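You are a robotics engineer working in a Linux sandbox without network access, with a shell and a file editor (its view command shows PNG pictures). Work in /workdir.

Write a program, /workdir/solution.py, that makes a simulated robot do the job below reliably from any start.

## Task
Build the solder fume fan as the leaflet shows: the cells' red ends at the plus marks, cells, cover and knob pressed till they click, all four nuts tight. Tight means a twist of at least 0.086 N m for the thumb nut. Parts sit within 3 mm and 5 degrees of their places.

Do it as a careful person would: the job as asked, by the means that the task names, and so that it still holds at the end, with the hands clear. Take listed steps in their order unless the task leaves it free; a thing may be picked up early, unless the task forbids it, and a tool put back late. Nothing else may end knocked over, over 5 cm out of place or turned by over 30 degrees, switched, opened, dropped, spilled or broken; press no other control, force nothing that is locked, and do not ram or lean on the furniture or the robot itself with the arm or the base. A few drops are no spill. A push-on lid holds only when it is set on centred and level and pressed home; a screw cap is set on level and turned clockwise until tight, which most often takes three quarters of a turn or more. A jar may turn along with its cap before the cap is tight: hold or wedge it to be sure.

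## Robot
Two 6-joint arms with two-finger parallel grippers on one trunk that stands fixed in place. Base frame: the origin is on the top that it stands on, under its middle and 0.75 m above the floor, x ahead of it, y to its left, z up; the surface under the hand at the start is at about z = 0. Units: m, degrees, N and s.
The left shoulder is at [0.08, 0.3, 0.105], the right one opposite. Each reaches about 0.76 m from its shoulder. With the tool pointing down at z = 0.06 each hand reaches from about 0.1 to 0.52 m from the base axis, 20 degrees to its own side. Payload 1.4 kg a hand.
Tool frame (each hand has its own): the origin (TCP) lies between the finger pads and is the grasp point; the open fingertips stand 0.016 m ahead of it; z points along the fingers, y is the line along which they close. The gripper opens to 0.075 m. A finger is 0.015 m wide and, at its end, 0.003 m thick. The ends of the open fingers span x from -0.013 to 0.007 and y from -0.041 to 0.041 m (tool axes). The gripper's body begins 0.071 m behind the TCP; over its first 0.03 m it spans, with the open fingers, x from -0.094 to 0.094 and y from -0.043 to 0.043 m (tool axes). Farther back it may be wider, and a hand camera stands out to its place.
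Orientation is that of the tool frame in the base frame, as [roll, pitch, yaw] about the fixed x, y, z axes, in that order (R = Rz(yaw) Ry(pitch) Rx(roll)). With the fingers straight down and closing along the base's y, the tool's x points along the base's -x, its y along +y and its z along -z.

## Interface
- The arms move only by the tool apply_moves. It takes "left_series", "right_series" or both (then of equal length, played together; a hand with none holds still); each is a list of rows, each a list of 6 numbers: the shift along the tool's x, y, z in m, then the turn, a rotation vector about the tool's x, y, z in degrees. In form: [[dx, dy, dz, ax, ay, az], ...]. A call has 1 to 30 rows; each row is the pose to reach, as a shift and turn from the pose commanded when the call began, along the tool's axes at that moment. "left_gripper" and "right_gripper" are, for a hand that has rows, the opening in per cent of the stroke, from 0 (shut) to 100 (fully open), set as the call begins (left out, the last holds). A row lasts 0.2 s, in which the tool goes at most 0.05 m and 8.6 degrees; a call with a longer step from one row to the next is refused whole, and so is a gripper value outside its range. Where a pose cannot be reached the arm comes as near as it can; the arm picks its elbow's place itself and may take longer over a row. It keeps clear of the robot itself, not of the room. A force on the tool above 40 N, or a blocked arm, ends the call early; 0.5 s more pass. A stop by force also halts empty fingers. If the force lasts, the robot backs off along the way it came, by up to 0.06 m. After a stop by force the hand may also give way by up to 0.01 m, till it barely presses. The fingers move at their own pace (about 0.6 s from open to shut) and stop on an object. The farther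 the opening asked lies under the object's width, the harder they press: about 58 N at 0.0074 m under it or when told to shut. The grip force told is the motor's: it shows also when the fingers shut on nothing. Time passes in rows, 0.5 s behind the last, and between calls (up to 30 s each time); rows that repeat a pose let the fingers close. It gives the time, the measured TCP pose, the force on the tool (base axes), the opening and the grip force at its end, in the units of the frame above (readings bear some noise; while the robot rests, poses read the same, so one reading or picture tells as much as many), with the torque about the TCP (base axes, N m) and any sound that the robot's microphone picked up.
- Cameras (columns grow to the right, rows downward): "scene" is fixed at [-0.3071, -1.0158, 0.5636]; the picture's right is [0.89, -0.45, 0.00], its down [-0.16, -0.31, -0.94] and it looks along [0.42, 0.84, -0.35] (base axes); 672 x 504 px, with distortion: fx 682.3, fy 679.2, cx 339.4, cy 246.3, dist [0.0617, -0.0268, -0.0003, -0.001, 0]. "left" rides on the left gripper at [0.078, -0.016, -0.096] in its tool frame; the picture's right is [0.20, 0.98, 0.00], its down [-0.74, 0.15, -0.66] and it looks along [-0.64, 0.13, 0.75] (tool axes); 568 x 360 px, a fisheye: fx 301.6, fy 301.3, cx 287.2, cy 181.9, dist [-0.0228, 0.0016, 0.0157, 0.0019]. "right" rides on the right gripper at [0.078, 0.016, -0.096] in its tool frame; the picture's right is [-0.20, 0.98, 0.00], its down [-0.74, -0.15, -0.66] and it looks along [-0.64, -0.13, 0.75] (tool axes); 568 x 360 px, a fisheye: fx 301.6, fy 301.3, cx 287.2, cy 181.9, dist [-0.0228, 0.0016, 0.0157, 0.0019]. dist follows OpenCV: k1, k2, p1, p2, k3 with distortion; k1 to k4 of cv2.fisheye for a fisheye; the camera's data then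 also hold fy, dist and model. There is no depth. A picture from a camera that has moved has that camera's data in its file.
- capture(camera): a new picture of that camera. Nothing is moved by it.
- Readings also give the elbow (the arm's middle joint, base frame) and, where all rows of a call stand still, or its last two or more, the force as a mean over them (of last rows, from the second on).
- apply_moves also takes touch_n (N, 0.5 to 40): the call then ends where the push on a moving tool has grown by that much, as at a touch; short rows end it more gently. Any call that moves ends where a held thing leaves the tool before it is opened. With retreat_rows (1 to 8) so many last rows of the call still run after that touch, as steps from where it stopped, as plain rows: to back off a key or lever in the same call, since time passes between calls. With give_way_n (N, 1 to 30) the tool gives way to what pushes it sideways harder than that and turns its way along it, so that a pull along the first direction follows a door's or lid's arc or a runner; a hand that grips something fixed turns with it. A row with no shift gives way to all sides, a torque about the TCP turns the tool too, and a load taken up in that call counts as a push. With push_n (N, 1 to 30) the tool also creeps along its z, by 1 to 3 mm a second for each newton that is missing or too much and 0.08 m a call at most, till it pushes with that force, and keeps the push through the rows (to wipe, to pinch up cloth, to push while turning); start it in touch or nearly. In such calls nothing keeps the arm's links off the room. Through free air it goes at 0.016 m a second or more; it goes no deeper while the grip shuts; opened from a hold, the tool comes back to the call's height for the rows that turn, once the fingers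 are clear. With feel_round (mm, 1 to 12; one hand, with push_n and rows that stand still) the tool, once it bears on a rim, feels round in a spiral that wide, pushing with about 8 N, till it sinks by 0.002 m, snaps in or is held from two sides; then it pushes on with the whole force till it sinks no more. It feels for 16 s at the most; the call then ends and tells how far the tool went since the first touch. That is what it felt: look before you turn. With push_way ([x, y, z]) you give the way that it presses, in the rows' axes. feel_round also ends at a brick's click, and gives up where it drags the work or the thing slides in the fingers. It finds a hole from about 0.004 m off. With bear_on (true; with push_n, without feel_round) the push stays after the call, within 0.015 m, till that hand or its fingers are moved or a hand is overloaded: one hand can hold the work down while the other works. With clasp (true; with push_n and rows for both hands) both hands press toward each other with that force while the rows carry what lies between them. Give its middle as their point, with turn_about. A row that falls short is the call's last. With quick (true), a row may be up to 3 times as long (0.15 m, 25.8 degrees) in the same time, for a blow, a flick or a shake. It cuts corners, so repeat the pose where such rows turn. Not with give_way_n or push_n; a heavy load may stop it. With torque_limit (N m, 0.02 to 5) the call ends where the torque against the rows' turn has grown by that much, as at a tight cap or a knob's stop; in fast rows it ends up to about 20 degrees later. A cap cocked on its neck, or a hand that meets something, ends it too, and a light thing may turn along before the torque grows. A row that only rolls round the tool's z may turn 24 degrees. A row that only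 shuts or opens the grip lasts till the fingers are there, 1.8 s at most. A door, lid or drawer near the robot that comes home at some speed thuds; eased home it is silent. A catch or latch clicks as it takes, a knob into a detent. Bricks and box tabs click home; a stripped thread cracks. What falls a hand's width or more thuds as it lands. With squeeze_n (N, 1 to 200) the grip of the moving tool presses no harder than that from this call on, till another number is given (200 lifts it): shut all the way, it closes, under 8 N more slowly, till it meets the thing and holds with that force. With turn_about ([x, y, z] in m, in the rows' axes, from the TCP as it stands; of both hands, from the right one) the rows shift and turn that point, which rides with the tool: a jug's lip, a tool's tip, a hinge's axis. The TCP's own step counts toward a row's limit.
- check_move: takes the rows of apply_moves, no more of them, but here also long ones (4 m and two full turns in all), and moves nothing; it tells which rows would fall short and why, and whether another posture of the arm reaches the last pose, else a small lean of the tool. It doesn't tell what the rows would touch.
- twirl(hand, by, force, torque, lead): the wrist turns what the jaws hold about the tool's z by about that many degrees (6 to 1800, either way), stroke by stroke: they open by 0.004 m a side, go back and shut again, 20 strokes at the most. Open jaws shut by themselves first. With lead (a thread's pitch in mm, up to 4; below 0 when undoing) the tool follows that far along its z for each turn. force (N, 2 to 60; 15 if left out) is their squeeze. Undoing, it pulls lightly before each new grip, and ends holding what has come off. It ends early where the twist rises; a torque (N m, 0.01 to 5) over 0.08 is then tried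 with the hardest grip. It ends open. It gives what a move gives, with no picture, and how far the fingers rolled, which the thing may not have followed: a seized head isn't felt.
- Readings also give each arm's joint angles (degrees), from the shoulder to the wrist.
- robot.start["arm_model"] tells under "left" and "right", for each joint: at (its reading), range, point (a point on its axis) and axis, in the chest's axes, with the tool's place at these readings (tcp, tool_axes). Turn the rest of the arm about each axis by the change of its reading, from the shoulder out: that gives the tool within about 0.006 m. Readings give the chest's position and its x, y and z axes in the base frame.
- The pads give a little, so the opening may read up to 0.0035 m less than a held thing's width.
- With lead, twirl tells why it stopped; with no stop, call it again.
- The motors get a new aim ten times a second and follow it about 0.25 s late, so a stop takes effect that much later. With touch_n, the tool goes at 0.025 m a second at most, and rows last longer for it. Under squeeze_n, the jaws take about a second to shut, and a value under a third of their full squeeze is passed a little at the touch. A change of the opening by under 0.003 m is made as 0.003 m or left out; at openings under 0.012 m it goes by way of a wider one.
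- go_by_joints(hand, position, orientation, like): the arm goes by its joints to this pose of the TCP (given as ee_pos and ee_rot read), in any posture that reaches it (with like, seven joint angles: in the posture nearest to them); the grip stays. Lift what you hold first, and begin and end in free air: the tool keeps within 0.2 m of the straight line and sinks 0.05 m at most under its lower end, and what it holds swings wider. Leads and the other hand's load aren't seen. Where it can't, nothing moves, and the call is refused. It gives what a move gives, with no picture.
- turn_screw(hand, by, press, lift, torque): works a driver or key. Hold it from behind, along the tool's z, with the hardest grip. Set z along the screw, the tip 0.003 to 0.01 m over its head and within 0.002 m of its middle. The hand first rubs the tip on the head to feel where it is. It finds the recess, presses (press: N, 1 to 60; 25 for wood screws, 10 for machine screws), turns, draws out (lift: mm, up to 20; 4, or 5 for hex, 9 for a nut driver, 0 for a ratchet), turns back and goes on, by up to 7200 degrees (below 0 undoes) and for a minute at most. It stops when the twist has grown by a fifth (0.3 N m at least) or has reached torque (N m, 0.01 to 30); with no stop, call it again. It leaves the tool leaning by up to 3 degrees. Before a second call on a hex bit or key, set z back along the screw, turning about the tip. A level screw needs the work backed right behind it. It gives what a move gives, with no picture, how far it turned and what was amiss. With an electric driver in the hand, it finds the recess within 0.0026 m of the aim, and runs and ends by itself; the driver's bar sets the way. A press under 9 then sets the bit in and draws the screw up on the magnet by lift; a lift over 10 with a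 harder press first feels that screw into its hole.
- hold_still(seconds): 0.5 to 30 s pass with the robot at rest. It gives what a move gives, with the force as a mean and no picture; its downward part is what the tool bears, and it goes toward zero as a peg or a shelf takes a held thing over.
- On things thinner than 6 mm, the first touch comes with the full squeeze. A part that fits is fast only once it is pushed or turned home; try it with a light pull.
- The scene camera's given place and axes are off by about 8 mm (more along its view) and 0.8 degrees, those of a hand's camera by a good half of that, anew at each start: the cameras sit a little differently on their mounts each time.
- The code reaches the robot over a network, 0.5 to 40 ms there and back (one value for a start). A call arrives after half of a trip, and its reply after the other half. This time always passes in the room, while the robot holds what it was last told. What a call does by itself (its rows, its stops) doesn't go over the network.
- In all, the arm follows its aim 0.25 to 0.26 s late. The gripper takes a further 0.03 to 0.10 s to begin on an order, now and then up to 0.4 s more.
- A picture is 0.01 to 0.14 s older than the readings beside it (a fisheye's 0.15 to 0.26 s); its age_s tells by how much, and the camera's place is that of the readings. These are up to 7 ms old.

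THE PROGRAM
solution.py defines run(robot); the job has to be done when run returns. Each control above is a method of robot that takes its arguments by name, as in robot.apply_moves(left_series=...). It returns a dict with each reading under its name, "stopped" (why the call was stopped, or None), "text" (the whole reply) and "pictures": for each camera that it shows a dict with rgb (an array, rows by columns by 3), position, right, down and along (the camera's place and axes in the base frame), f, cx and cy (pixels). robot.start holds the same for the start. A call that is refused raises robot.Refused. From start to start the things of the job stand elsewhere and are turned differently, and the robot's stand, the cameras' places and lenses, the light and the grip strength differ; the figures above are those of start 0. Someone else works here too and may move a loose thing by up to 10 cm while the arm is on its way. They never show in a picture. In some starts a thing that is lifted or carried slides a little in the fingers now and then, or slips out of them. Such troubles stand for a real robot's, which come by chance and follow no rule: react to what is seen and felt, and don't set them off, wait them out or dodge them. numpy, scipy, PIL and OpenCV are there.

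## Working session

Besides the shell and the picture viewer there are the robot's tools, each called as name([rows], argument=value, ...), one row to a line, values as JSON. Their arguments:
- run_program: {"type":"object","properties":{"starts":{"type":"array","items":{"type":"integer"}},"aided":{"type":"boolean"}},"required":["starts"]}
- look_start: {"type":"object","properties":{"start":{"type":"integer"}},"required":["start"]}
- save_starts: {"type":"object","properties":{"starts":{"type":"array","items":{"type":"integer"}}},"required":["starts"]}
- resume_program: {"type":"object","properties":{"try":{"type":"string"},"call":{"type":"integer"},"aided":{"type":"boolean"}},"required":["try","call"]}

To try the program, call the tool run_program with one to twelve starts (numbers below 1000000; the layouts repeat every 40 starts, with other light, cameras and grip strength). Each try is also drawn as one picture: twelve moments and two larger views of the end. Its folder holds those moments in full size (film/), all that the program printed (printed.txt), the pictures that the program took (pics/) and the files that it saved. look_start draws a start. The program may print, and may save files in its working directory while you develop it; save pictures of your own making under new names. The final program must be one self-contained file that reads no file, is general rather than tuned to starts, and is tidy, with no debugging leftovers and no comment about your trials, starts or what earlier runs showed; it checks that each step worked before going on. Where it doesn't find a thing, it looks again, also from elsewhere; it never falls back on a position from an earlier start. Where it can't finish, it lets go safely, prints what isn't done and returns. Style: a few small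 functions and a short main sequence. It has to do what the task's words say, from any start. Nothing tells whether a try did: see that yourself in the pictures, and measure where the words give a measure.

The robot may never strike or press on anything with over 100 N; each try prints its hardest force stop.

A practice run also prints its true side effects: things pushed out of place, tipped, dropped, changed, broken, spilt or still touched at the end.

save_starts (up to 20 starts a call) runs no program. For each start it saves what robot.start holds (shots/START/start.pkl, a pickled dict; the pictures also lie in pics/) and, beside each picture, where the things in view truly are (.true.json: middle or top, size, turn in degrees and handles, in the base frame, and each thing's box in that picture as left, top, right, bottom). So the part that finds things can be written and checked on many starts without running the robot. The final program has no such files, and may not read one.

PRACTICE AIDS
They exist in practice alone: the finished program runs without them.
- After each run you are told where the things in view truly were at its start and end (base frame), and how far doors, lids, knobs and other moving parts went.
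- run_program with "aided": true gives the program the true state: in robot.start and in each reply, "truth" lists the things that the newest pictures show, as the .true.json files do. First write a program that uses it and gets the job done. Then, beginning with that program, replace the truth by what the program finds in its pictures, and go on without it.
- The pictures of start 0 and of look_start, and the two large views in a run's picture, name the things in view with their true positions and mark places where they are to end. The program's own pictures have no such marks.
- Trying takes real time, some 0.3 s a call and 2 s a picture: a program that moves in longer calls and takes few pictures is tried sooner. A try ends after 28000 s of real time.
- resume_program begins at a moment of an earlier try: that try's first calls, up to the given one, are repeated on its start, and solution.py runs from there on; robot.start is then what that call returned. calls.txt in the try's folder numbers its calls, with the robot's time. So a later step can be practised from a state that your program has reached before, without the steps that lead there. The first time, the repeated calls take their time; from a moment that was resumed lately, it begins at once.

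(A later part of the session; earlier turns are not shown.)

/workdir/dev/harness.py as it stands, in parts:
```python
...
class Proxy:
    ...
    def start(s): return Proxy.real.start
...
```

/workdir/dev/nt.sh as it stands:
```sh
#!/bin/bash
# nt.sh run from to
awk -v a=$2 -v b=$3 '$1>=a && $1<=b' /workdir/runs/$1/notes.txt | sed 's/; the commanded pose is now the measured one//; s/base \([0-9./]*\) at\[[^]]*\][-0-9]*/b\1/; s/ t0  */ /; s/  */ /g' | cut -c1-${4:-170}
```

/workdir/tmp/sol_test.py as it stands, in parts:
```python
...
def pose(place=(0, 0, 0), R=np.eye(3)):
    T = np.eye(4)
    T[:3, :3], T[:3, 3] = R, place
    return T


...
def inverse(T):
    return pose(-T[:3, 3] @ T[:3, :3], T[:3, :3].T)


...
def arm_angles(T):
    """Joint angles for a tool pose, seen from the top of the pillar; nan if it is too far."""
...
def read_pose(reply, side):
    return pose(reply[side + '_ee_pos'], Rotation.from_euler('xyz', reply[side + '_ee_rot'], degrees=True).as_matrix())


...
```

```bash
cd /workdir; bash dev/nt.sh 038_start210 205 450 230
```

```text
205 t351 move 50.0 h 49.9 [-1.2, 1.7, 0.2] gap 11.2
206 t353 move 32.0 h 33.8 [0.0, -1.3, 0.4] gap 11.2
207 t355 move 14.0 h 15.4 [0.4, -0.2, 0.6] gap 11.2
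208 t357 move -4.0 h -0.1 [0.5, -1.9, 3.8] gap 11.2
209 t358 move -2.1 h 0.0 [0.7, -0.9, 2.3] gap 11.2
210 t359 grip 17.8 -> 18.4 0N
212 finish l f0.82 b0.91/427 spacer 0.87/35 on[17.1 33. 16. ] y75 t0.9 
212 STEP 6 spacer cpu 68 rss 294
212 choose left at[241.2 -99.1 0.1]2 lean 0 head 2 cost 0.7 ideal 4.5
215 approach l f0.97 spacer 0.98/42 at[241.1 -99.4 0.1]3 miss[2.4 -0.8 -41.3|0.3 0.4 0.7] trim[0.0 0.0 -1.0
217 approach l f0.74 spacer 0.88/47 at[241. -99.1 0.1]3 miss[2.7 -0.8 -10.0|-0.1 0.1 0.4] trim[1.6 -0.4 -0.5
219 approach l f0.71 spacer 0.88/49 at[240.9 -99. 0.1]3 miss[1.9 0.2 -1.3|0.1 0.2 0.4] trim[2.7 -0.2 -1.2
221 approach l f0.69 spacer 0.88/49 at[241. -98.9 0.1]2 miss[1.9 0.2 0.5|-0.1 0.2 0.1] trim[3.5 -0.3 -1.0
223 t381 grip 9.2 -> 8.2 55N
224 t382 grip 17.8 -> 18.4 0N
225 t384 grip 9.2 -> 10.5 11N
226 pick l f0.70 spacer 0.77/28 in[-5.0 0.1 -0.3|0.0 -2.0 0.0] 
227 t386 !! Setback: the spacer needs another grip. @try_step,mount,__init__
227 t386 aside spacer
230 put_aside l f0.92 spacer 0.48/28 in[-5.0 0.1 -0.4|0.0 -2.4 0.0] 
232 t401 grip 17.8 -> 17.3 0N
233 t403 choose left at[279.1 57.6 0. ]-45 lean 0 head -45 cost 0.2 ideal 4.5
236 approach l f0.99 spacer 0.96/44 at[278.9 57.8 0. ]-45 miss[-2.4 -1.0 -35.3|-0.2 0.1 0.2] trim[0.0 0.0 -1.0
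238 approach l f0.94 spacer 0.90/48 at[278.9 57.9 0. ]-45 miss[-2.0 -0.9 -8.2|-0.1 0.2 0.5] trim[-0.8 -0.4 0.8
240 approach l f0.95 spacer 0.91/49 at[278.9 57.9 0.1]-45 miss[-1.1 -0.1 -8.3|-0.1 0.1 0.2] trim[-1.4 -0.4 2.2
242 approach l f0.86 spacer 0.83/49 at[278.8 57.9 0.1]-45 miss[0.2 -0.5 -1.4|-0.1 0.1 0.3] trim[-1.3 -0.7 1.5
244 t420 grip 9.2 -> 7.8 53N
245 t422 grip 17.8 -> 17.7 0N
247 t424 grip 9.2 -> 7.8 53N
248 t426 grip 17.8 -> 17.7 0N
249 t427 grip 9.2 -> 9.9 16N
250 pick l f0.88 spacer 0.61/27 in[0.6 0.0 0.1|0.0 -0.3 0.0] 
254 enter l f0.87 spacer 0.00/0 in[0.6 -0.1 0.1|-0.0 -0.4 -0.0] b0.00/0 
256 enter l f0.78 spacer 0.00/0 in[0.6 -0.1 0.1|-0.0 -0.4 -0.0] b0.89/351 
257 t438 move 50.0 h 50.4 [0.2, 0.0, 1.3] gap 11.2
258 t440 move 32.0 h 33.3 [-0.5, -0.3, 0.0] gap 11.2
259 t442 move 14.0 h 16.0 [-0.7, 0.6, 0.5] gap 11.2
260 t444 move -4.0 h -0.6 [1.2, 0.9, 3.4] gap 11.2
261 t445 move -2.6 h -0.4 [0.2, -0.4, 0.6] gap 11.2
262 t447 grip 17.8 -> 17.3 0N
264 finish l f0.63 b0.89/389 spacer 0.84/32 on[ 16.9 -17.2 15.3] y45 t0.3 
264 STEP 7 spacer cpu 88 rss 294
264 choose left at[ 72.6 149.6 0. ]1 lean -10 head -164 cost 1.4 ideal 0.6
267 approach l f0.78 spacer 0.96/42 at[ 74.4 146.5 0. ]1 miss[3.2 -3.7 -37.3|0.1 0.1 -0.0] trim[0.0 0.0 -1.0
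269 approach l f0.59 spacer 0.90/47 at[ 72.8 149.3 0. ]1 miss[2.4 -0.3 -16.5|-0.0 0.0 0.1] trim[0.0 0.0 -0.4
271 approach l f0.59 spacer 0.88/47 at[ 73. 149.6 0. ]1 miss[2.2 -0.4 -16.5|-0.2 0.1 0.2] trim[0.0 0.0 -0.2
273 approach l f0.60 spacer 0.82/48 at[ 73.1 150.1 0. ]2 miss[-0.0 -0.8 -10.6|-0.1 0.1 0.5] trim[-0.3 -0.6 0.1
275 approach l f0.60 spacer 0.82/48 at[ 73.2 150.3 0.1]2 miss[-0.0 -0.9 -10.6|-0.1 0.1 0.8] trim[-0.1 -0.2 0.0
277 approach l f0.60 spacer 0.84/48 at[ 73.2 150.5 0.1]2 miss[-0.1 -0.9 -10.6|-0.2 0.1 1.1] trim[-0.1 -0.8 0.3
279 approach l f0.60 spacer 0.83/48 at[ 73.2 150.6 0.1]2 miss[-0.1 -0.9 -10.6|-0.2 0.1 1.4] trim[-0.1 -0.3 0.1
281 approach l f0.60 spacer 0.81/48 at[ 73.3 150.5 0.1]2 miss[-0.1 -0.9 -10.5|-0.2 0.1 1.6] trim[-0.0 -0.8 0.5
283 approach l f0.61 spacer 0.81/48 at[ 73.3 150.7 0.1]3 miss[-0.0 -0.6 -10.4|-0.2 0.1 1.7] trim[-0.0 -0.3 0.2
283 !! Setback: the fingers did not get down round the spacer. @try_step,mount,pick,approach
283 choose right at[ 73.3 150.7 0.1]3 lean 0 head -12 cost 1.7 ideal 0.6
288 approach r f0.89 spacer 0.97/45 at[ 73.2 150.9 0.1]2 miss[-0.1 -1.4 -38.8|-0.3 -0.6 -0.0] trim[0.0 0.0 -1.0
290 approach r f0.71 spacer 0.84/49 at[ 73.1 150.7 0.1]3 miss[-0.2 -1.8 -10.7|-0.1 -0.6 0.1] trim[-0.1 -1.1 -0.9
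292 approach r f0.62 spacer 0.81/50 at[ 73. 150.7 0.1]3 miss[0.2 0.5 -7.6|0.3 -0.6 0.1] trim[0.2 -0.8 1.1
294 approach r f0.59 spacer 0.73/50 at[ 73. 150.7 0.1]2 miss[-0.0 -0.7 -2.7|-0.2 -0.6 -0.1] trim[0.1 -1.2 -0.5
296 approach r f0.58 spacer 0.69/50 at[ 73.1 150.7 0.1]3 miss[-0.1 0.2 0.8|-0.0 -0.4 0.3] trim[0.0 -1.1 0.0
297 t500 grip 9.2 -> 10.2 11N
298 pick r f0.66 spacer 0.82/27 in[-0.4 -0.0 -0.1|-0.0 -0.9 -0.0] 
302 enter r f0.61 spacer 0.93/26 in[-0.5 -0.1 -0.1|-0.0 -1.5 -0.0] b0.86/411 
304 enter r f0.52 spacer 0.77/25 in[-0.6 -0.1 -0.1|-0.1 -1.8 -0.0] b0.86/381 
306 enter r f0.55 spacer 0.88/25 in[-0.6 -0.1 -0.1|-0.1 -2.0 -0.0] b0.86/372 lastmiss[0.7 -0.7 -0.0|-0.0 -0.0 0.0]
307 t516 move 50.0 h 47.9 [0.3, 1.0, -0.9] gap 11.2
308 t518 move 32.0 h 32.4 [0.5, -0.8, 0.8] gap 11.2
309 t520 move 14.0 h 12.9 [-0.2, -1.6, -1.9] gap 11.2
310 t523 move -4.0 h -0.4 [0.3, 0.6, 3.9] gap 11.2
311 t524 move -2.4 h -0.3 [0.6, -0.4, 2.2] gap 11.2
312 t525 grip 17.8 -> 18.4 0N
314 finish r f0.49 b0.82/393 spacer 0.93/37 on[ 67.3 -17.1 15.3] y-165 t0.4 
314 STEP 8 fan cpu 103 rss 294
314 choose left at[411.6 173.6 -0.1]-5 lean 0 head -95 cost 1.9 ideal 1.4
318 approach l f0.83 fan 0.84/167 at[411.7 173.6 -0.1]-5 miss[-0.3 -1.6 -43.2|-0.1 -0.1 -0.4] trim[0.0 0.0 -1.0
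320 approach l f0.65 fan 0.87/176 at[411.6 173.6 -0.1]-5 miss[-1.2 0.3 -16.1|-0.0 0.1 0.0] trim[-0.5 0.2 -0.5
322 approach l f0.56 fan 0.84/181 at[411.7 173.6 -0.1]-5 miss[-0.5 0.1 -2.1|0.1 0.4 0.1] trim[-1.1 -0.2 -1.5
323 t545 grip 0.0 -> 59.2 60N
324 pick l f0.69 fan 0.86/167 in[-0.0 -0.0 0.1|0.3 -0.1 -0.2] 
328 enter l f0.93 fan 0.71/167 in[-0.2 0.0 0.3|0.4 -0.3 -0.1] b0.82/199 
330 enter l f0.91 fan 0.68/167 in[-0.2 0.0 0.3|0.4 -0.3 -0.1] b0.81/161 
331 t556 move 41.0 h 39.0 [1.8, -1.0, -0.2] gap 59.2
332 t558 move 18.5 h 18.3 [0.3, 0.7, 0.0] gap 59.2
333 t560 move -4.0 h -0.9 [1.3, -0.4, 2.7] gap 59.2
334 t561 move -2.9 h -0.8 [0.5, -0.7, 1.4] gap 59.2
335 t563 grip 65.0 -> 64.9 0N
337 finish l f0.95 b0.85/132 fan 0.66/152 on[42.3 7.9 25.1] y90 t0.1 
337 STEP 9 frame cpu 105 rss 294
337 choose left at[409.2 69.6 0. ]64 lean 10 head -116 cost 1.5 ideal 1.0
340 approach l f0.97 frame 0.99/222 at[409.1 69.7 0. ]64 miss[2.1 0.5 -33.1|-0.8 -0.6 0.3] trim[0.0 0.0 -1.0
342 approach l f0.92 frame 0.98/224 at[409. 69.8 0. ]64 miss[0.0 1.2 -13.9|-0.2 0.2 0.3] trim[0.1 0.5 -1.5
344 approach l f0.80 frame 0.95/225 at[409. 69.9 0. ]64 miss[-0.5 0.3 -0.5|-0.3 0.2 0.2] trim[-0.3 0.6 -1.6
345 t577 grip 0.0 -> 58.8 60N
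346 pick l f0.87 frame 0.92/210 in[-0.4 0.0 0.2|0.2 -0.3 -0.1] 
350 enter l f0.96 frame 0.75/210 in[-0.4 0.0 0.2|0.2 -0.4 -0.1] b0.87/86 
352 enter l f0.95 frame 0.80/210 in[-0.4 0.0 0.2|0.2 -0.3 -0.1] b0.94/77 
353 t588 move 16.0 h 16.6 [0.6, 0.6, 0.7] gap 58.8
354 t590 move -4.0 h -0.3 [0.0, -1.5, 2.6] gap 58.8
355 t591 move -2.3 h -0.2 [0.3, -1.1, 2.1] gap 58.8
356 t593 grip 65.0 -> 64.9 0N
358 finish l f1.00 b0.92/94 frame 0.83/206 on[41.9 7.8 50. ] y-180 t0.3 
358 STEP 10 filter cpu 109 rss 294
358 choose left at[ -8.3 167.7 -0.3]78 lean 0 head 168 cost 6.2 ideal 0.7
360 t604 !! Setback: the left hand was stopped (stopped in row 26 (left hand): the arm was blocked). @try_step,mount,pick,approach,bring,travel,swing,send
360 t604 choose left at[ -8.3 167.7 -0.3]78 lean 0 head -102 cost 6.4 ideal 0.7
361 t606 !! Setback: the left hand was stopped (stopped in row 5 (left hand): the arm was blocked). @try_step,mount,pick,approach,bring,travel,glide,send
361 t606 choose right at[ -8.3 167.7 -0.3]78 lean 10 head 79 cost 11.7 ideal 0.7
368 t639 !! Setback: no way leads to a pose. @try_step,mount,pick,approach,bring,travel
368 t639 choose left at[ -8.3 167.7 -0.3]78 lean 0 head 168 cost 16.2 ideal 0.7
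371 t655 !! Setback: the left hand was stopped (stopped in row 10 (left hand): the arm was blocked). @try_step,mount,pick,approach,bring,travel,swing,send
371 t655 choose left at[ -8.3 167.7 -0.3]78 lean 0 head -102 cost 16.9 ideal 0.7
376 t669 !! Setback: no way leads to a pose. @try_step,mount,pick,approach,bring,travel
376 t669 choose left at[ -8.3 167.7 -0.3]78 lean 10 head -12 cost 19.2 ideal 0.7
378 approach l f0.85 filter 1.00/62 at[ -6.5 165.4 -0.3]78 miss[2.8 -2.8 -32.4|-0.4 -0.3 -0.3] trim[0.0 0.0 -1.0
380 approach l f0.87 filter 1.00/63 at[ -6.5 165.5 -0.3]78 miss[0.1 0.3 -7.8|-0.3 -0.3 -0.4] trim[0.0 0.2 -1.0
382 approach l f0.74 filter 0.90/63 at[ -7.4 166. -0.3]78 miss[0.2 2.6 0.0|0.3 -0.2 -0.6] trim[0.4 1.7 -0.9
384 approach l f0.75 filter 0.90/63 at[ -7.8 166.4 -0.3]78 miss[0.7 2.6 -0.5|0.6 -0.2 -0.6] trim[1.1 3.0 -1.2
386 approach l f0.74 filter 0.93/63 at[ -7.9 166.6 -0.3]78 miss[1.2 2.2 -0.7|0.9 -0.3 -0.1] trim[1.7 4.3 -1.7
388 approach l f0.75 filter 0.96/63 at[ -8.2 167.2 -0.3]78 miss[1.0 2.3 -0.7|1.2 -0.4 0.0] trim[2.4 5.4 -2.1
390 approach l f0.75 filter 0.91/63 at[ -8.4 167.4 -0.3]78 miss[1.1 2.4 -0.9|1.5 -0.4 -0.0] trim[3.1 6.8 -2.6
392 approach l f0.72 filter 0.93/63 at[ -8.3 167.6 -0.3]78 miss[1.3 2.7 -1.1|2.0 -0.6 0.3] trim[3.8 8.0 -3.3
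394 approach l f0.76 filter 0.92/63 at[ -8.5 167.7 -0.3]78 miss[1.6 3.3 -1.9|2.7 -1.1 -0.0] trim[4.8 8.0 -4.3
394 !! Setback: the fingers did not get down round the filter. @try_step,mount,pick,approach
394 choose right at[ -8.5 167.7 -0.3]78 lean 10 head 78 cost 26.6 ideal 0.7
401 t718 !! Setback: no way leads to a pose. @try_step,mount,pick,approach,bring,travel
401 t718 choose left at[ -8.5 167.7 -0.3]78 lean 0 head -102 cost 30.3 ideal 0.7
406 t737 !! Setback: no way leads to a pose. @try_step,mount,pick,approach,bring,travel
406 t737 choose left at[ -8.5 167.7 -0.3]78 lean 0 head 168 cost 33.0 ideal 0.7
408 t745 !! Setback: the left hand was stopped (stopped in row 20 (left hand): the arm was blocked). @try_step,mount,pick,approach,bring,travel,swing,send
408 t745 choose right at[ -8.5 167.7 -0.3]78 lean 10 head 78 cost 42.0 ideal 0.7
416 t779 !! Setback: no way leads to a pose. @try_step,mount,pick,approach,bring,travel
416 t779 choose left at[ -8.5 167.7 -0.3]78 lean 0 head -102 cost 41.8 ideal 0.7
420 t791 !! Setback: no way leads to a pose. @try_step,mount,pick,approach,bring,travel
420 t791 choose left at[ -8.5 167.7 -0.3]78 lean 10 head -12 cost 45.0 ideal 0.7
422 approach l f0.83 filter 0.61/62 at[ -9.6 166.1 -0.3]78 miss[-1.6 -2.8 -33.2|-0.5 -0.3 -0.4] trim[0.0 0.0 -1.0
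424 approach l f0.86 filter 0.63/63 at[-10.1 166.2 -0.3]78 miss[-1.4 -1.1 -7.7|-0.4 -0.4 -0.3] trim[-0.5 -0.4 -1.0
426 approach l f0.77 filter 0.92/63 at[ -7.6 166. -0.3]78 miss[2.6 0.9 -0.5|-0.2 -0.2 -0.7] trim[-0.4 0.5 -1.3
428 approach l f0.77 filter 0.93/63 at[ -7.9 166.7 -0.3]78 miss[1.8 1.4 0.0|0.1 -0.3 -0.1] trim[0.4 1.2 -1.3
429 t804 grip 36.0 -> 38.1 22N
430 pick l f0.69 filter 0.94/46 in[-0.1 0.0 -0.1|-0.1 0.9 0.0] 
434 enter l f0.63 filter 0.65/46 in[-0.1 0.0 0.1|-0.1 0.5 0.1] b0.84/82 
436 enter l f0.61 filter 0.84/44 in[-0.0 0.0 0.1|-0.1 0.2 0.1] b0.84/88 
438 enter l f0.61 filter 0.54/44 in[-0.0 0.1 0.1|-0.1 0.0 0.1] b0.85/82 lastmiss[-2.2 -2.6 -0.0|0.0 0.0 -0.5]
440 enter l f0.60 filter 0.50/45 in[0.0 0.1 0.1|-0.1 -0.1 0.1] b0.86/83 lastmiss[-1.5 -0.5 -0.0|-0.0 0.0 -0.2]
441 t822 move 3.0 h 5.0 [0.0, 1.3, 2.1] gap 38.1
442 t823 move 6.0 h 5.2 [-0.7, 0.9, -0.5] gap 38.1
443 t825 grip 44.0 -> 43.9 0N
445 finish l f0.77 b0.89/88 filter 0.90/32 on[42. 8.5 53.8] y90 t0.5 
445 STEP 11 guard cpu 130 rss 294
445 choose left at[313.6 134.2 12.9]-3 lean 10 head -3 cost 0.2 ideal 0.5
448 approach l f0.95 guard 0.86/338 at[313. 133.9 12.8]-3 miss[-3.1 -1.1 -35.9|0.2 0.5 -0.3] trim[0.0 0.0 -1.0
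450 approach l f1.00 guard 0.86/345 at[313.4 134.2 12.8]-3 miss[-1.7 -2.0 -9.5|-0.1 0.3 -0.4] trim[-1.0 -1.0 -1.1
```

View /workdir/runs/038_start210/film.png

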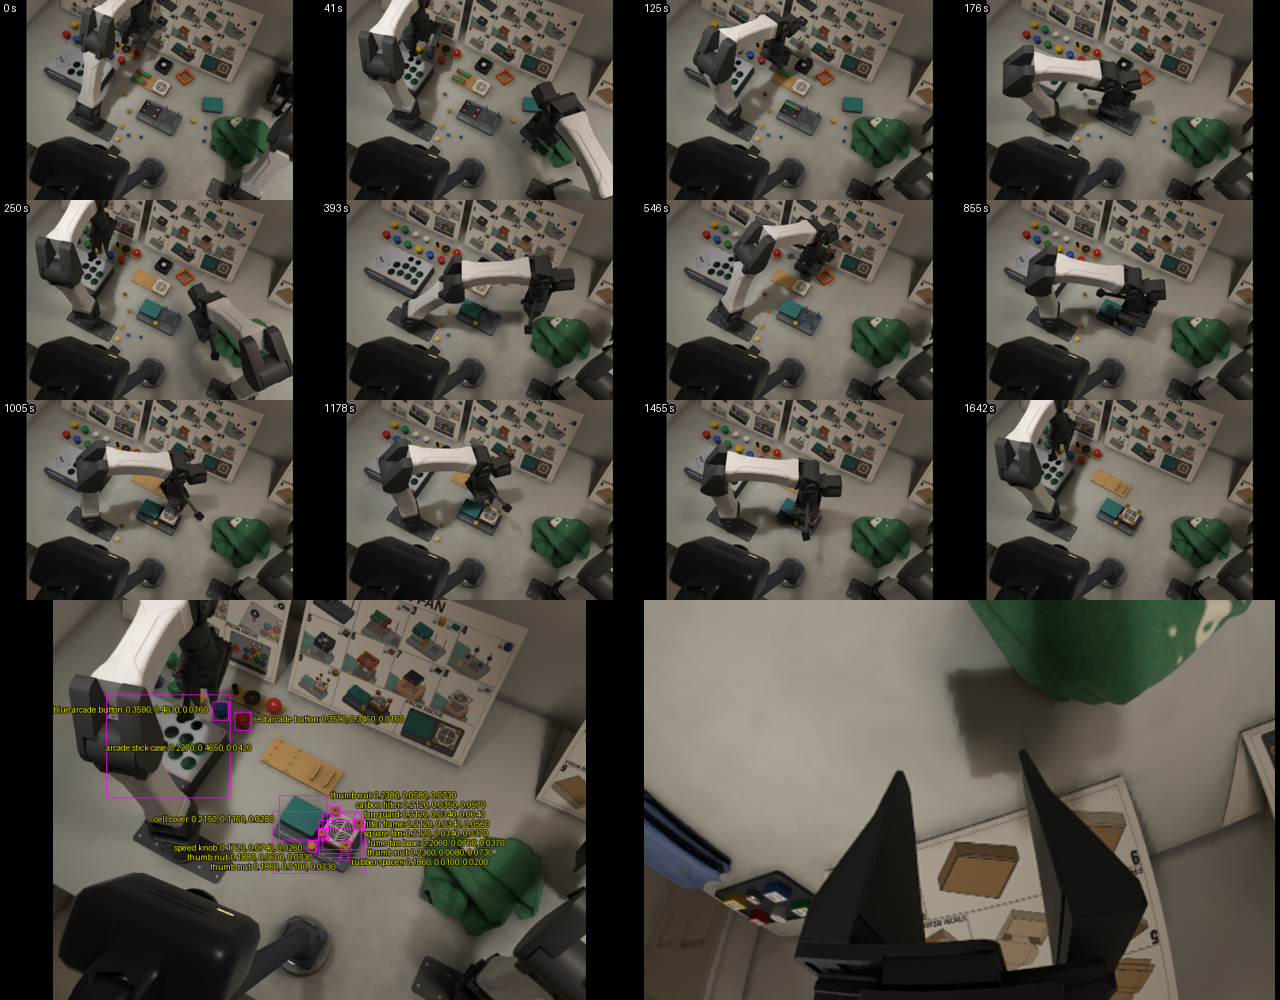

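```bash
cd /workdir; cat dev/calls.py; python dev/calls.py 038_start210 358 421 | cut -c1-330
```

```text
import sys,pickle,numpy as np
log=pickle.load(open('/workdir/runs/%s/calls.pkl'%sys.argv[1],'rb'))
for l in log[int(sys.argv[2])-1:int(sys.argv[3])]:
    r=l[3];side='left' if 'left_series' in l[2] or l[2].get('camera')=='left' else 'right'
    print(l[0],l[1],side,len(l[2].get(side+'_series',[])),r.get('t'),r.get(side+'_ee_pos'),r.get(side+'_ee_rot'),r.get(side+'_joint angles'),{k:v for k,v in r.items() if 'reach' in k or k=='stopped' and v})
358 capture left 0 None None None None {}
359 apply_moves left 4 597.1 [0.1936, 0.0066, 0.1438] [175.0, 16.8, 87.3] [67.4, 3.7, 0.0, 96.0, 62.9, 87.5, -24.2] {}
360 apply_moves left 26 603.5 [-0.0546, 0.1342, 0.0644] [171.4, 3.1, -13.1] [136.9, -18.3, 0.0, 133.8, 55.5, 92.2, -56.1] {'stopped': 'stopped in row 26 (left hand): the arm was blocked; the commanded pose is now the measured one'}
361 apply_moves left 5 606.5 [-0.0527, 0.1358, 0.142] [171.4, 3.1, -13.1] [136.9, -19.7, 0.0, 117.0, 73.8, 92.2, -56.1] {'stopped': 'stopped in row 5 (left hand): the arm was blocked; the commanded pose is now the measured one'}
362 apply_moves left 30 614.2 [0.2853, 0.3283, 0.1645] [175.1, 11.1, 162.7] [-2.8, -11.4, 0.0, 105.1, 74.2, 90.8, -19.7] {}
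363 apply_moves left 7 616.1 [0.2902, 0.3778, 0.1642] [178.1, 12.5, -167.0] [-17.2, -7.7, 0.0, 102.0, 73.1, 91.0, -4.1] {}
364 apply_moves right 28 621.0 [0.076, 0.1503, 0.1471] [178.6, 15.4, -106.4] [87.5, 40.3, 0.0, 44.0, 80.4, 92.2, 13.4] {'right hand out of reach, approached as far as the arm can': 'row 21 (row 21: the arm would meet the other arm; short by 0.012 m and 1.0 degrees)'}
365 apply_moves right 30 627.6 [0.3668, -0.0765, 0.1633] [-179.9, 9.3, -140.3] [36.3, 27.3, 0.0, 60.9, 82.5, 89.6, -3.4] {}
366 apply_moves right 19 630.6 [0.0941, 0.1642, 0.1314] [178.8, 14.2, -98.9] [85.3, 47.1, 0.0, 35.7, 83.0, 89.8, 4.1] {'right hand out of reach, approached as far as the arm can': 'row 12 (row 12: the arm would meet the other arm; short by 0.029 m and 0.0 degrees)'}
367 apply_moves right 30 637.2 [0.1368, -0.1394, 0.1548] [-179.0, 12.1, -131.5] [64.5, -21.2, 0.0, 114.0, 75.9, 94.2, 15.7] {}
368 apply_moves right 20 639.3 [-0.0007, -0.0858, 0.1793] [178.6, 16.4, -99.4] [105.4, -14.8, 0.0, 104.3, 75.0, 95.5, 23.8] {'right hand out of reach, approached as far as the arm can': "row 8 (row 8: the arm would meet the robot's body; short by 0.034 m and 0.0 degrees)"}
369 apply_moves right 19 645.0 [0.2929, -0.3721, 0.1601] [-178.4, 4.1, 168.0] [-15.6, 0.0, 0.0, 96.0, 79.8, 91.3, -3.6] {}
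370 apply_moves left 30 651.8 [0.1006, 0.1165, 0.1484] [171.8, -3.4, -12.4] [92.5, -29.5, 0.0, 122.2, 78.6, 91.9, -100.3] {}
371 apply_moves left 10 654.8 [-0.0543, 0.1347, 0.0658] [171.5, 2.9, -13.1] [137.1, -18.2, 0.0, 133.4, 56.1, 92.4, -56.0] {'stopped': 'stopped in row 10 (left hand): the arm was blocked; the commanded pose is now the measured one'}
372 apply_moves left 5 657.4 [-0.0532, 0.1361, 0.1436] [171.5, 2.9, -13.2] [137.2, -19.4, 0.0, 116.5, 74.2, 92.4, -55.9] {}
373 apply_moves left 19 661.1 [-0.044, 0.13, 0.1318] [-179.7, 9.1, 75.5] [119.9, -14.8, 0.0, 115.0, 71.0, 92.1, 15.2] {'left hand out of reach, approached as far as the arm can': "row 14 (row 14: the arm would meet the robot's body; short by 0.004 m and 1.0 degrees)"}
374 apply_moves left 30 667.1 [-0.045, 0.1304, 0.1233] [-179.6, 9.2, 77.4] [119.9, -15.0, 0.0, 117.1, 69.0, 92.3, 17.2] {'left hand out of reach, approached as far as the arm can': "row 27 (row 27: the arm would meet the robot's body; short by 0.03 m and 0.0 degrees)"}
375 apply_moves left 30 667.8 [-0.045, 0.1304, 0.1233] [-179.6, 9.2, 77.4] [119.9, -15.0, 0.0, 117.1, 69.1, 92.3, 17.1] {'left hand out of reach, approached as far as the arm can': "row 1 (row 1: the arm would meet the robot's body; short by 0.006 m and 2.0 degrees)"}
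376 apply_moves left 4 669.2 [-0.0423, 0.1319, 0.1382] [179.9, 8.6, 73.4] [120.1, -14.7, 0.0, 113.4, 73.0, 92.1, 13.4] {}
377 apply_moves left 19 674.8 [-0.047, 0.1302, 0.0667] [-171.3, 9.3, 168.7] [119.9, -23.5, 0.0, 135.8, 62.3, 101.6, 107.3] {}
378 capture left 0 None None None None {}
379 apply_moves left 7 677.3 [-0.0437, 0.1262, 0.0424] [-171.1, 9.5, 168.7] [118.5, -21.9, 0.0, 140.5, 55.6, 101.6, 105.9] {}
380 capture left 0 None None None None {}
381 apply_moves left 4 679.1 [-0.0443, 0.1239, 0.0349] [-170.6, 9.5, 168.8] [118.5, -21.3, 0.0, 142.0, 53.0, 101.7, 105.9] {}
382 capture left 0 None None None None {}
383 apply_moves left 3 680.5 [-0.0456, 0.1245, 0.0356] [-170.3, 9.4, 168.7] [119.0, -21.6, 0.0, 142.0, 53.0, 101.8, 106.2] {}
384 capture left 0 None None None None {}
385 apply_moves left 3 682.0 [-0.046, 0.1249, 0.0361] [-169.9, 9.3, 168.3] [119.1, -22.2, 0.0, 142.4, 52.7, 101.8, 105.8] {}
386 capture left 0 None None None None {}
387 apply_moves left 3 683.3 [-0.046, 0.1254, 0.0363] [-169.6, 9.2, 168.3] [119.2, -22.6, 0.0, 142.6, 52.6, 101.8, 105.9] {}
388 capture left 0 None None None None {}
389 apply_moves left 3 684.7 [-0.0462, 0.1254, 0.0366] [-169.3, 9.1, 168.4] [119.2, -22.9, 0.0, 142.7, 52.5, 101.8, 106.0] {}
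390 capture left 0 None None None None {}
391 apply_moves left 3 686.1 [-0.0462, 0.1254, 0.0371] [-168.8, 8.9, 168.5] [119.3, -23.4, 0.0, 143.0, 52.3, 101.8, 106.0] {}
392 capture left 0 None None None None {}
393 apply_moves left 3 687.5 [-0.0464, 0.1248, 0.0382] [-168.1, 8.4, 169.0] [119.0, -24.3, 0.0, 143.5, 51.9, 101.6, 106.3] {}
394 capture left 0 None None None None {}
395 apply_moves left 6 690.5 [-0.044, 0.1266, 0.1479] [-168.6, 8.6, 169.0] [118.6, -25.6, 0.0, 118.9, 78.2, 101.5, 105.9] {}
396 apply_moves left 20 695.1 [0.2902, 0.3785, 0.1638] [177.8, 12.5, -166.5] [-17.2, -7.8, 0.0, 102.2, 73.0, 91.4, -3.6] {}
397 apply_moves right 28 700.0 [0.0726, 0.1503, 0.1473] [178.5, 15.2, -106.3] [87.9, 40.6, 0.0, 43.4, 80.9, 92.2, 13.7] {'right hand out of reach, approached as far as the arm can': 'row 21 (row 21: the arm would meet the other arm; short by 0.011 m and 1.0 degrees)'}
398 apply_moves right 30 706.6 [0.3709, -0.0772, 0.1646] [-180.0, 9.6, -140.5] [35.8, 27.9, 0.0, 59.6, 82.9, 89.4, -3.6] {}
399 apply_moves right 19 709.5 [0.0925, 0.1626, 0.1302] [178.4, 14.2, -99.1] [85.4, 45.8, 0.0, 38.3, 81.6, 89.5, 4.4] {'right hand out of reach, approached as far as the arm can': 'row 12 (row 12: the arm would meet the other arm; short by 0.02 m and 0.0 degrees)'}
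400 apply_moves right 30 716.2 [0.135, -0.1379, 0.1536] [-179.1, 12.3, -131.1] [65.3, -21.4, 0.0, 114.3, 75.4, 94.3, 16.0] {}
401 apply_moves right 20 718.3 [-0.0011, -0.0851, 0.1815] [178.4, 16.4, -99.7] [105.3, -14.6, 0.0, 103.6, 75.4, 95.4, 24.0] {'right hand out of reach, approached as far as the arm can': "row 8 (row 8: the arm would meet the robot's body; short by 0.033 m and 0.0 degrees)"}
402 apply_moves right 19 723.9 [0.2937, -0.3686, 0.16] [-178.7, 4.2, 168.3] [-15.1, -0.2, 0.0, 96.3, 79.6, 91.0, -3.3] {}
403 apply_moves left 27 729.1 [-0.0238, 0.1216, 0.1391] [-180.0, 8.9, 77.2] [114.2, -14.9, 0.0, 113.4, 72.8, 91.8, 11.2] {'left hand out of reach, approached as far as the arm can': "row 22 (row 22: the arm would meet the robot's body; short by 0.024 m and 1.0 degrees)"}
404 apply_moves left 30 729.9 [-0.0215, 0.1216, 0.1393] [-179.9, 9.0, 77.8] [113.5, -15.3, 0.0, 113.6, 72.8, 91.7, 11.2] {'left hand out of reach, approached as far as the arm can': "row 1 (row 1: the arm would meet the robot's body; short by 0.007 m and 2.0 degrees)"}
405 apply_moves left 30 736.4 [0.0382, 0.0933, 0.1456] [-179.7, 9.7, 97.5] [94.8, -13.2, 0.0, 110.6, 73.0, 91.7, 12.2] {}
406 apply_moves left 8 737.3 [-0.0103, 0.1102, 0.1428] [-179.6, 9.3, 85.4] [108.9, -14.1, 0.0, 111.9, 73.1, 91.9, 14.1] {'left hand out of reach, approached as far as the arm can': "row 2 (row 2: the arm would meet the robot's body; short by 0.013 m and 3.0 degrees)"}
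407 apply_moves left 20 739.6 [-0.0104, 0.1118, 0.1429] [-179.5, 9.3, 85.3] [109.0, -14.5, 0.0, 112.3, 73.1, 91.8, 14.1] {'left hand out of reach, approached as far as the arm can': "row 2 (row 2: the arm would meet the robot's body; short by 0.004 m and 7.0 degrees)"}
408 apply_moves left 20 744.6 [-0.0561, 0.1369, 0.066] [171.4, 3.2, -13.3] [137.8, -18.5, 0.0, 133.6, 56.0, 92.2, -55.4] {'stopped': 'stopped in row 20 (left hand): the arm was blocked; the commanded pose is now the measured one'}
409 apply_moves left 5 747.2 [-0.0561, 0.138, 0.1443] [171.5, 3.2, -13.4] [138.0, -19.3, 0.0, 116.3, 74.3, 92.2, -55.3] {}
410 apply_moves left 30 753.8 [0.2842, 0.3279, 0.1636] [175.1, 11.0, 162.7] [-2.7, -11.5, 0.0, 105.4, 74.1, 90.8, -19.6] {}
411 apply_moves left 7 755.7 [0.29, 0.3771, 0.1623] [178.2, 12.4, -166.9] [-17.2, -7.7, 0.0, 102.4, 72.9, 90.9, -4.0] {}
412 apply_moves right 28 760.6 [0.076, 0.1506, 0.1489] [178.5, 15.5, -106.2] [87.5, 40.3, 0.0, 43.6, 80.7, 92.2, 13.2] {'right hand out of reach, approached as far as the arm can': 'row 21 (row 21: the arm would meet the other arm; short by 0.011 m and 1.0 degrees)'}
413 apply_moves right 30 767.2 [0.3643, -0.0751, 0.1658] [179.8, 9.8, -140.3] [36.5, 26.6, 0.0, 61.4, 82.3, 89.3, -3.2] {}
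414 apply_moves right 19 770.2 [0.0899, 0.162, 0.1312] [178.4, 14.5, -99.0] [85.7, 44.9, 0.0, 39.8, 80.7, 89.6, 4.6] {'right hand out of reach, approached as far as the arm can': 'row 12 (row 12: the arm would meet the other arm; short by 0.021 m and 0.0 degrees)'}
415 apply_moves right 30 776.7 [0.1278, -0.1369, 0.1524] [-179.4, 12.4, -131.0] [67.2, -21.9, 0.0, 115.0, 75.3, 94.4, 17.8] {}
416 apply_moves right 20 778.6 [-0.0046, -0.0936, 0.1769] [178.5, 16.3, -99.6] [106.9, -16.2, 0.0, 105.8, 75.1, 95.8, 25.5] {'right hand out of reach, approached as far as the arm can': "row 7 (row 7: the arm would meet the robot's body; short by 0.012 m and 0.0 degrees)"}
417 apply_moves right 19 784.2 [0.2944, -0.3727, 0.158] [-178.6, 4.2, 168.0] [-15.8, 0.2, 0.0, 96.3, 79.2, 91.1, -3.8] {}
418 apply_moves left 27 789.4 [-0.0242, 0.1221, 0.1405] [-179.7, 9.5, 77.4] [114.1, -15.5, 0.0, 113.5, 72.7, 91.6, 11.3] {'left hand out of reach, approached as far as the arm can': "row 22 (row 22: the arm would meet the robot's body; short by 0.023 m and 1.0 degrees)"}
419 apply_moves left 30 790.2 [-0.0216, 0.1217, 0.1402] [-180.0, 9.4, 77.9] [113.6, -15.6, 0.0, 113.6, 72.8, 91.8, 11.3] {'left hand out of reach, approached as far as the arm can': "row 1 (row 1: the arm would meet the robot's body; short by 0.006 m and 2.0 degrees)"}
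420 apply_moves left 30 790.9 [-0.0216, 0.1217, 0.1402] [-180.0, 9.4, 77.9] [113.6, -15.6, 0.0, 113.6, 72.8, 91.8, 11.3] {'left hand out of reach, approached as far as the arm can': "row 1 (row 1: the arm would meet the robot's body; short by 0.01 m and 2.0 degrees)"}
421 apply_moves left 19 796.5 [-0.0447, 0.131, 0.0675] [-171.3, 9.0, 168.8] [119.1, -24.1, 0.0, 136.0, 62.5, 101.1, 106.7] {}
```

```bash
cd /workdir; python - <<'E'
import pickle,numpy as np,glob
log=pickle.load(open('runs/038_start210/calls.pkl','rb'))
for n in (359,360,361,362,370,371,372,377,379,381,383,385,387,389,391,393,408,409):
    r=log[n-1][3];print(n,r['left_ft_force'],r['left_torque'],r['left_joint angles'],r['left_elbow'],r['left_finger_gap'],r.get('heard'))
print(log[359][3]['text'][:900])
print(pickle.load(open('runs/038_start210/start.pkl','rb'))['arm_model']['left'])
# the largest pan readings ever
for f in sorted(glob.glob('runs/03[4-8]_*/calls.pkl')):
    L=pickle.load(open(f,'rb'));m=[(max(abs(l[3][s+'_joint angles'][0]) for s in('left','right')),l[0]) for l in L if 'left_joint angles' in l[3]]
    b=[l[0] for l in L if 'blocked' in str(l[3].get('stopped'))]
    if max(m)[0]>118 or b: print(f,max(m),b)
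E
```

```text
359 [-0.3, -0.1, -0.8] [-0.03, -0.01, 0.02] [67.4, 3.7, 0.0, 96.0, 62.9, 87.5, -24.2] [0.074, 0.2659, 0.3679] 0.0649 None
360 [-0.8, 1.0, -0.9] [0.03, 0.0, -0.01] [136.9, -18.3, 0.0, 133.8, 55.5, 92.2, -56.1] [0.1059, 0.3428, 0.356] 0.049 None
361 [-0.2, 0.1, 1.0] [0.03, 0.01, -0.01] [136.9, -19.7, 0.0, 117.0, 73.8, 92.2, -56.1] [0.1102, 0.3471, 0.3539] 0.049 None
362 [-0.9, 0.0, -1.5] [0.11, -0.06, -0.03] [-2.8, -11.4, 0.0, 105.1, 74.2, 90.8, -19.7] [0.0279, 0.2981, 0.3642] 0.049 None
370 [2.3, 1.1, -3.5] [-0.09, 0.02, -0.07] [92.5, -29.5, 0.0, 122.2, 78.6, 91.9, -100.3] [0.065, 0.4099, 0.3348] 0.049 None
371 [-0.7, 0.0, 0.1] [0.01, 0.02, -0.01] [137.1, -18.2, 0.0, 133.4, 56.1, 92.4, -56.0] [0.1061, 0.3419, 0.3561] 0.049 None
372 [0.8, 0.3, -0.8] [-0.04, 0.04, 0.02] [137.2, -19.4, 0.0, 116.5, 74.2, 92.4, -55.9] [0.11, 0.3461, 0.354] 0.049 None
377 [-0.9, -0.1, 0.8] [0.04, 0.01, 0.0] [119.9, -23.5, 0.0, 135.8, 62.3, 101.6, 107.3] [0.1031, 0.3739, 0.3472] 0.049 None
379 [-0.6, 0.6, 0.9] [0.02, 0.0, 0.01] [118.5, -21.9, 0.0, 140.5, 55.6, 101.6, 105.9] [0.097, 0.369, 0.35] 0.049 None
381 [-1.5, -0.8, 1.8] [0.04, 0.03, -0.03] [118.5, -21.3, 0.0, 142.0, 53.0, 101.7, 105.9] [0.096, 0.367, 0.351] 0.049 None
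383 [-0.4, -0.4, 1.3] [-0.02, 0.02, -0.03] [119.0, -21.6, 0.0, 142.0, 53.0, 101.8, 106.2] [0.097, 0.3669, 0.351] 0.049 None
385 [-0.5, -2.1, 2.2] [0.1, -0.05, -0.02] [119.1, -22.2, 0.0, 142.4, 52.7, 101.8, 105.8] [0.0991, 0.37, 0.349] 0.049 None
387 [-0.6, -1.4, 2.0] [0.15, -0.06, -0.03] [119.2, -22.6, 0.0, 142.6, 52.6, 101.8, 105.9] [0.1, 0.3708, 0.3491] 0.049 None
389 [-1.3, -1.8, 2.2] [0.17, -0.1, -0.04] [119.2, -22.9, 0.0, 142.7, 52.5, 101.8, 106.0] [0.0999, 0.372, 0.3479] 0.0486 None
391 [-0.8, -2.0, 2.3] [0.2, -0.17, -0.05] [119.3, -23.4, 0.0, 143.0, 52.3, 101.8, 106.0] [0.1021, 0.374, 0.347] 0.0486 None
393 [-2.0, -2.0, 3.6] [0.21, -0.23, -0.02] [119.0, -24.3, 0.0, 143.5, 51.9, 101.6, 106.3] [0.1031, 0.3771, 0.3461] 0.0486 None
408 [-0.2, 0.1, 0.7] [0.04, 0.0, -0.03] [137.8, -18.5, 0.0, 133.6, 56.0, 92.2, -55.4] [0.1069, 0.3431, 0.3549] 0.049 None
409 [1.5, -0.5, -2.1] [-0.02, 0.03, -0.05] [138.0, -19.3, 0.0, 116.3, 74.3, 92.2, -55.3] [0.11, 0.3449, 0.354] 0.049 None
t: 603.5
left_ee_pos: [-0.0546, 0.1342, 0.0644]
left_ee_rot: [171.4, 3.1, -13.1]
left_ft_force: [-0.8, 1.0, -0.9]
left_mean force: [-0.66, 0.21, 1.24]
left_torque: [0.03, 0.0, -0.01]
left_finger_gap: 0.049
left_grasp_force: 0.1
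left_joint angles: [136.9, -18.3, 0.0, 133.8, 55.5, 92.2, -56.1]
left_elbow: [0.1059, 0.3428, 0.356]
right_ee_pos: [0.2919, -0.3721, 0.1567]
right_ee_rot: [-178.6, 3.8, 167.9]
right_ft_force: [1.1, 0.8, 0.8]
right_mean force: [0.65, -0.21, 0.52]
right_torque: [0.0, 0.02, 0.0]
right_finger_gap: 0.0184
right_grasp_force: 0.1
right_joint angles: [-15.8, -0.1, 0.0, 96.9, 79.3, 91.1, -3.7]
right_elbow: [0.079, -0.3049, 0.369]
left joints allow a turn about the tool's z of: [60.0, -100.0]
chest position: [-0.0, -0.0001, 0.105]
chest axes: [[1.0, 0.0, 0.0], [0.0, 1.0, 0.0], [0.0, 0.0, 1.0]]
stops so far: 1
stopped in row 26 (left hand): the arm was blocked; the commanded
{'at': [0.35, 25.65, 0.0, 77.94, 77.58, 89.83, 0.31], 'range': [[-148.0, 173.0], [-88.0, 118.0], [0.0, 0.0], [2.0, 175.0], [-88.0, 88.0], [2.0, 178.0], [-118.0, 118.0]], 'point': [[0.06, 0.3, -0.0409], [0.08, 0.2999, 0.0], [0.08, 0.2999, 0.0], [0.1943, 0.2992, 0.238], [0.4465, 0.2976, 0.2388], [0.4845, 0.2974, 0.164], [0.4443, 0.2975, 0.1295]], 'axis': [[0.0, 0.0, -1.0], [0.0061, 1.0, 0.0], [0.0, 0.0, 0.0], [0.0061, 1.0, 0.0], [0.0061, 1.0, 0.0], [0.9998, -0.0061, -0.0205], [0.0205, 0.0028, 0.9998]], 'slides': [False, False, False, False, False, False, False], 'tcp': [0.3976, 0.2972, -0.0006], 'tool_axes': [[-0.9998, 0.0007, 0.0205], [0.0007, 1.0, -0.0028], [-0.0205, -0.0028, -0.9998]]}
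runs/037_start210/calls.pkl (120.0, 366) []
runs/038_start210/calls.pkl (138.0, 409) [360, 361, 371, 408]
```

```bash
cd /workdir/dev; cat > t_blk.py <<'E'
from load import *
log=pickle.load(open('/workdir/runs/038_start210/calls.pkl','rb'))
P=pose((0.06,0.3,0.105))
for n in (360,361,371,372,408,409):
    prev=[l for l in log[:n-1] if 'left_ee_pos' in l[3]][-1][3];T0=read_pose(prev,'left');rows=np.array(log[n-1][2]['left_series'])
    print(n,'reached',arm_angles(inverse(P)@read_pose(log[n-1][3],'left')).round(1),read_pose(log[n-1][3],'left')[:3,3])
    for r in rows[-12:]:
        T=T0@pose(r[:3],Rotation.from_rotvec(r[3:],degrees=True).as_matrix());print('   ',arm_angles(inverse(P)@T).round(1),T[:3,3].round(3))
E
python t_blk.py
```

```text
360 reached [-137.   -18.2  133.8   55.5    2.2  -56.1] [-0.05  0.13  0.06]
    [ -83.4  -31.9  123.8   79.5    1.5 -109. ] [0.13 0.13 0.15]
    [-93.5 -29.7 122.7  78.5   1.6 -99.4] [0.1  0.12 0.15]
    [-103.8  -27.3  121.3   77.4    1.7  -89.1] [0.06 0.11 0.15]
    [-113.6  -25.   120.1   76.4    1.9  -79.3] [0.03 0.11 0.14]
    [-122.9  -22.9  118.8   75.4    2.   -70. ] [-0.    0.12  0.14]
    [-131.8  -20.8  117.7   74.5    2.1  -61.1] [-0.03  0.13  0.14]
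    [-137.   -19.4  119.8   70.9    2.2  -55.8] [-0.05  0.14  0.13]
    [-137.   -18.8  127.1   63.     2.2  -55.8] [-0.06  0.13  0.1 ]
    [-137.   -18.5  132.    57.8    2.2  -55.9] [-0.06  0.14  0.07]
    [-137.   -18.3  134.4   55.1    2.2  -55.9] [-0.05  0.14  0.06]
    [-137.   -18.3  134.4   55.1    2.2  -55.9] [-0.05  0.14  0.06]
    [-137.   -18.3  134.4   55.1    2.2  -55.9] [-0.05  0.14  0.06]
361 reached [-136.9  -19.6  117.    73.8    2.2  -56.1] [-0.05  0.14  0.14]
    [-137.   -18.7  132.    57.8    2.2  -56.1] [-0.06  0.13  0.07]
    [-137.   -19.3  128.4   62.1    2.2  -56. ] [-0.05  0.14  0.09]
    [-137.1  -19.6  122.5   68.3    2.2  -56. ] [-0.05  0.14  0.12]
    [-137.1  -19.5  118.3   72.3    2.2  -55.9] [-0.05  0.14  0.14]
    [-137.1  -19.3  116.2   74.3    2.2  -55.9] [-0.05  0.14  0.14]
371 reached [-137.1  -18.2  133.5   56.1    2.4  -56. ] [-0.05  0.13  0.07]
    [-102.9  -27.   120.8   77.6    2.   -89.8] [0.07 0.11 0.15]
    [-112.7  -24.7  119.5   76.6    2.1  -80. ] [0.03 0.11 0.15]
    [-122.1  -22.5  118.3   75.6    2.2  -70.7] [-0.    0.11  0.15]
    [-131.   -20.4  117.2   74.7    2.3  -61.7] [-0.03  0.12  0.14]
    [-136.5  -19.   119.1   71.3    2.4  -56.2] [-0.05  0.13  0.13]
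    [-136.4  -18.5  126.5   63.4    2.4  -56.3] [-0.06  0.13  0.1 ]
    [-136.4  -18.2  131.5   58.     2.4  -56.3] [-0.05  0.13  0.07]
    [-136.4  -18.   134.    55.4    2.4  -56.4] [-0.05  0.13  0.06]
    [-136.4  -18.   134.    55.4    2.4  -56.4] [-0.05  0.13  0.06]
    [-136.4  -18.   134.    55.4    2.4  -56.4] [-0.05  0.13  0.06]
372 reached [-137.2  -19.4  116.5   74.2    2.4  -56. ] [-0.05  0.14  0.14]
    [-137.1  -18.6  131.7   58.2    2.4  -55.9] [-0.05  0.14  0.07]
    [-137.2  -19.2  128.1   62.5    2.4  -55.9] [-0.05  0.14  0.09]
    [-137.2  -19.5  122.4   68.6    2.4  -55.9] [-0.05  0.14  0.12]
    [-137.3  -19.4  118.3   72.5    2.4  -55.8] [-0.05  0.14  0.14]
    [-137.3  -19.2  116.2   74.5    2.4  -55.8] [-0.05  0.14  0.14]
408 reached [-137.8  -18.6  133.6   56.     2.2  -55.5] [-0.06  0.14  0.07]
    [-125.4  -18.2  115.2   74.1    2.   -26.2] [-0.03  0.13  0.14]
    [-127.4  -18.5  115.4   74.1    2.   -31.5] [-0.03  0.13  0.14]
    [-129.4  -18.7  115.6   74.2    2.   -36.8] [-0.04  0.13  0.14]
    [-131.4  -19.   115.8   74.2    2.1  -42.2] [-0.04  0.13  0.14]
    [-133.5  -19.2  116.    74.3    2.1  -47.5] [-0.04  0.14  0.14]
    [-135.5  -19.4  116.2   74.3    2.1  -52.8] [-0.05  0.14  0.14]
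    [-136.8  -19.4  118.9   71.6    2.1  -56.3] [-0.05  0.13  0.13]
    [-136.7  -19.   126.4   63.7    2.1  -56.4] [-0.06  0.13  0.1 ]
    [-136.7  -18.7  131.4   58.3    2.1  -56.4] [-0.06  0.13  0.08]
    [-136.6  -18.6  133.9   55.7    2.1  -56.4] [-0.05  0.13  0.07]
    [-136.6  -18.6  133.9   55.7    2.1  -56.4] [-0.05  0.13  0.07]
    [-136.6  -18.6  133.9   55.7    2.1  -56.4] [-0.05  0.13  0.07]
409 reached [-138.   -19.4  116.3   74.3    2.2  -55.4] [-0.06  0.14  0.14]
    [-137.8  -19.   131.9   58.2    2.2  -55.4] [-0.06  0.14  0.07]
    [-137.8  -19.6  128.3   62.4    2.2  -55.4] [-0.06  0.14  0.09]
    [-137.9  -19.9  122.5   68.5    2.2  -55.4] [-0.06  0.14  0.12]
    [-137.9  -19.7  118.4   72.5    2.2  -55.3] [-0.06  0.14  0.14]
    [-137.9  -19.5  116.3   74.4    2.2  -55.3] [-0.06  0.14  0.14]
```

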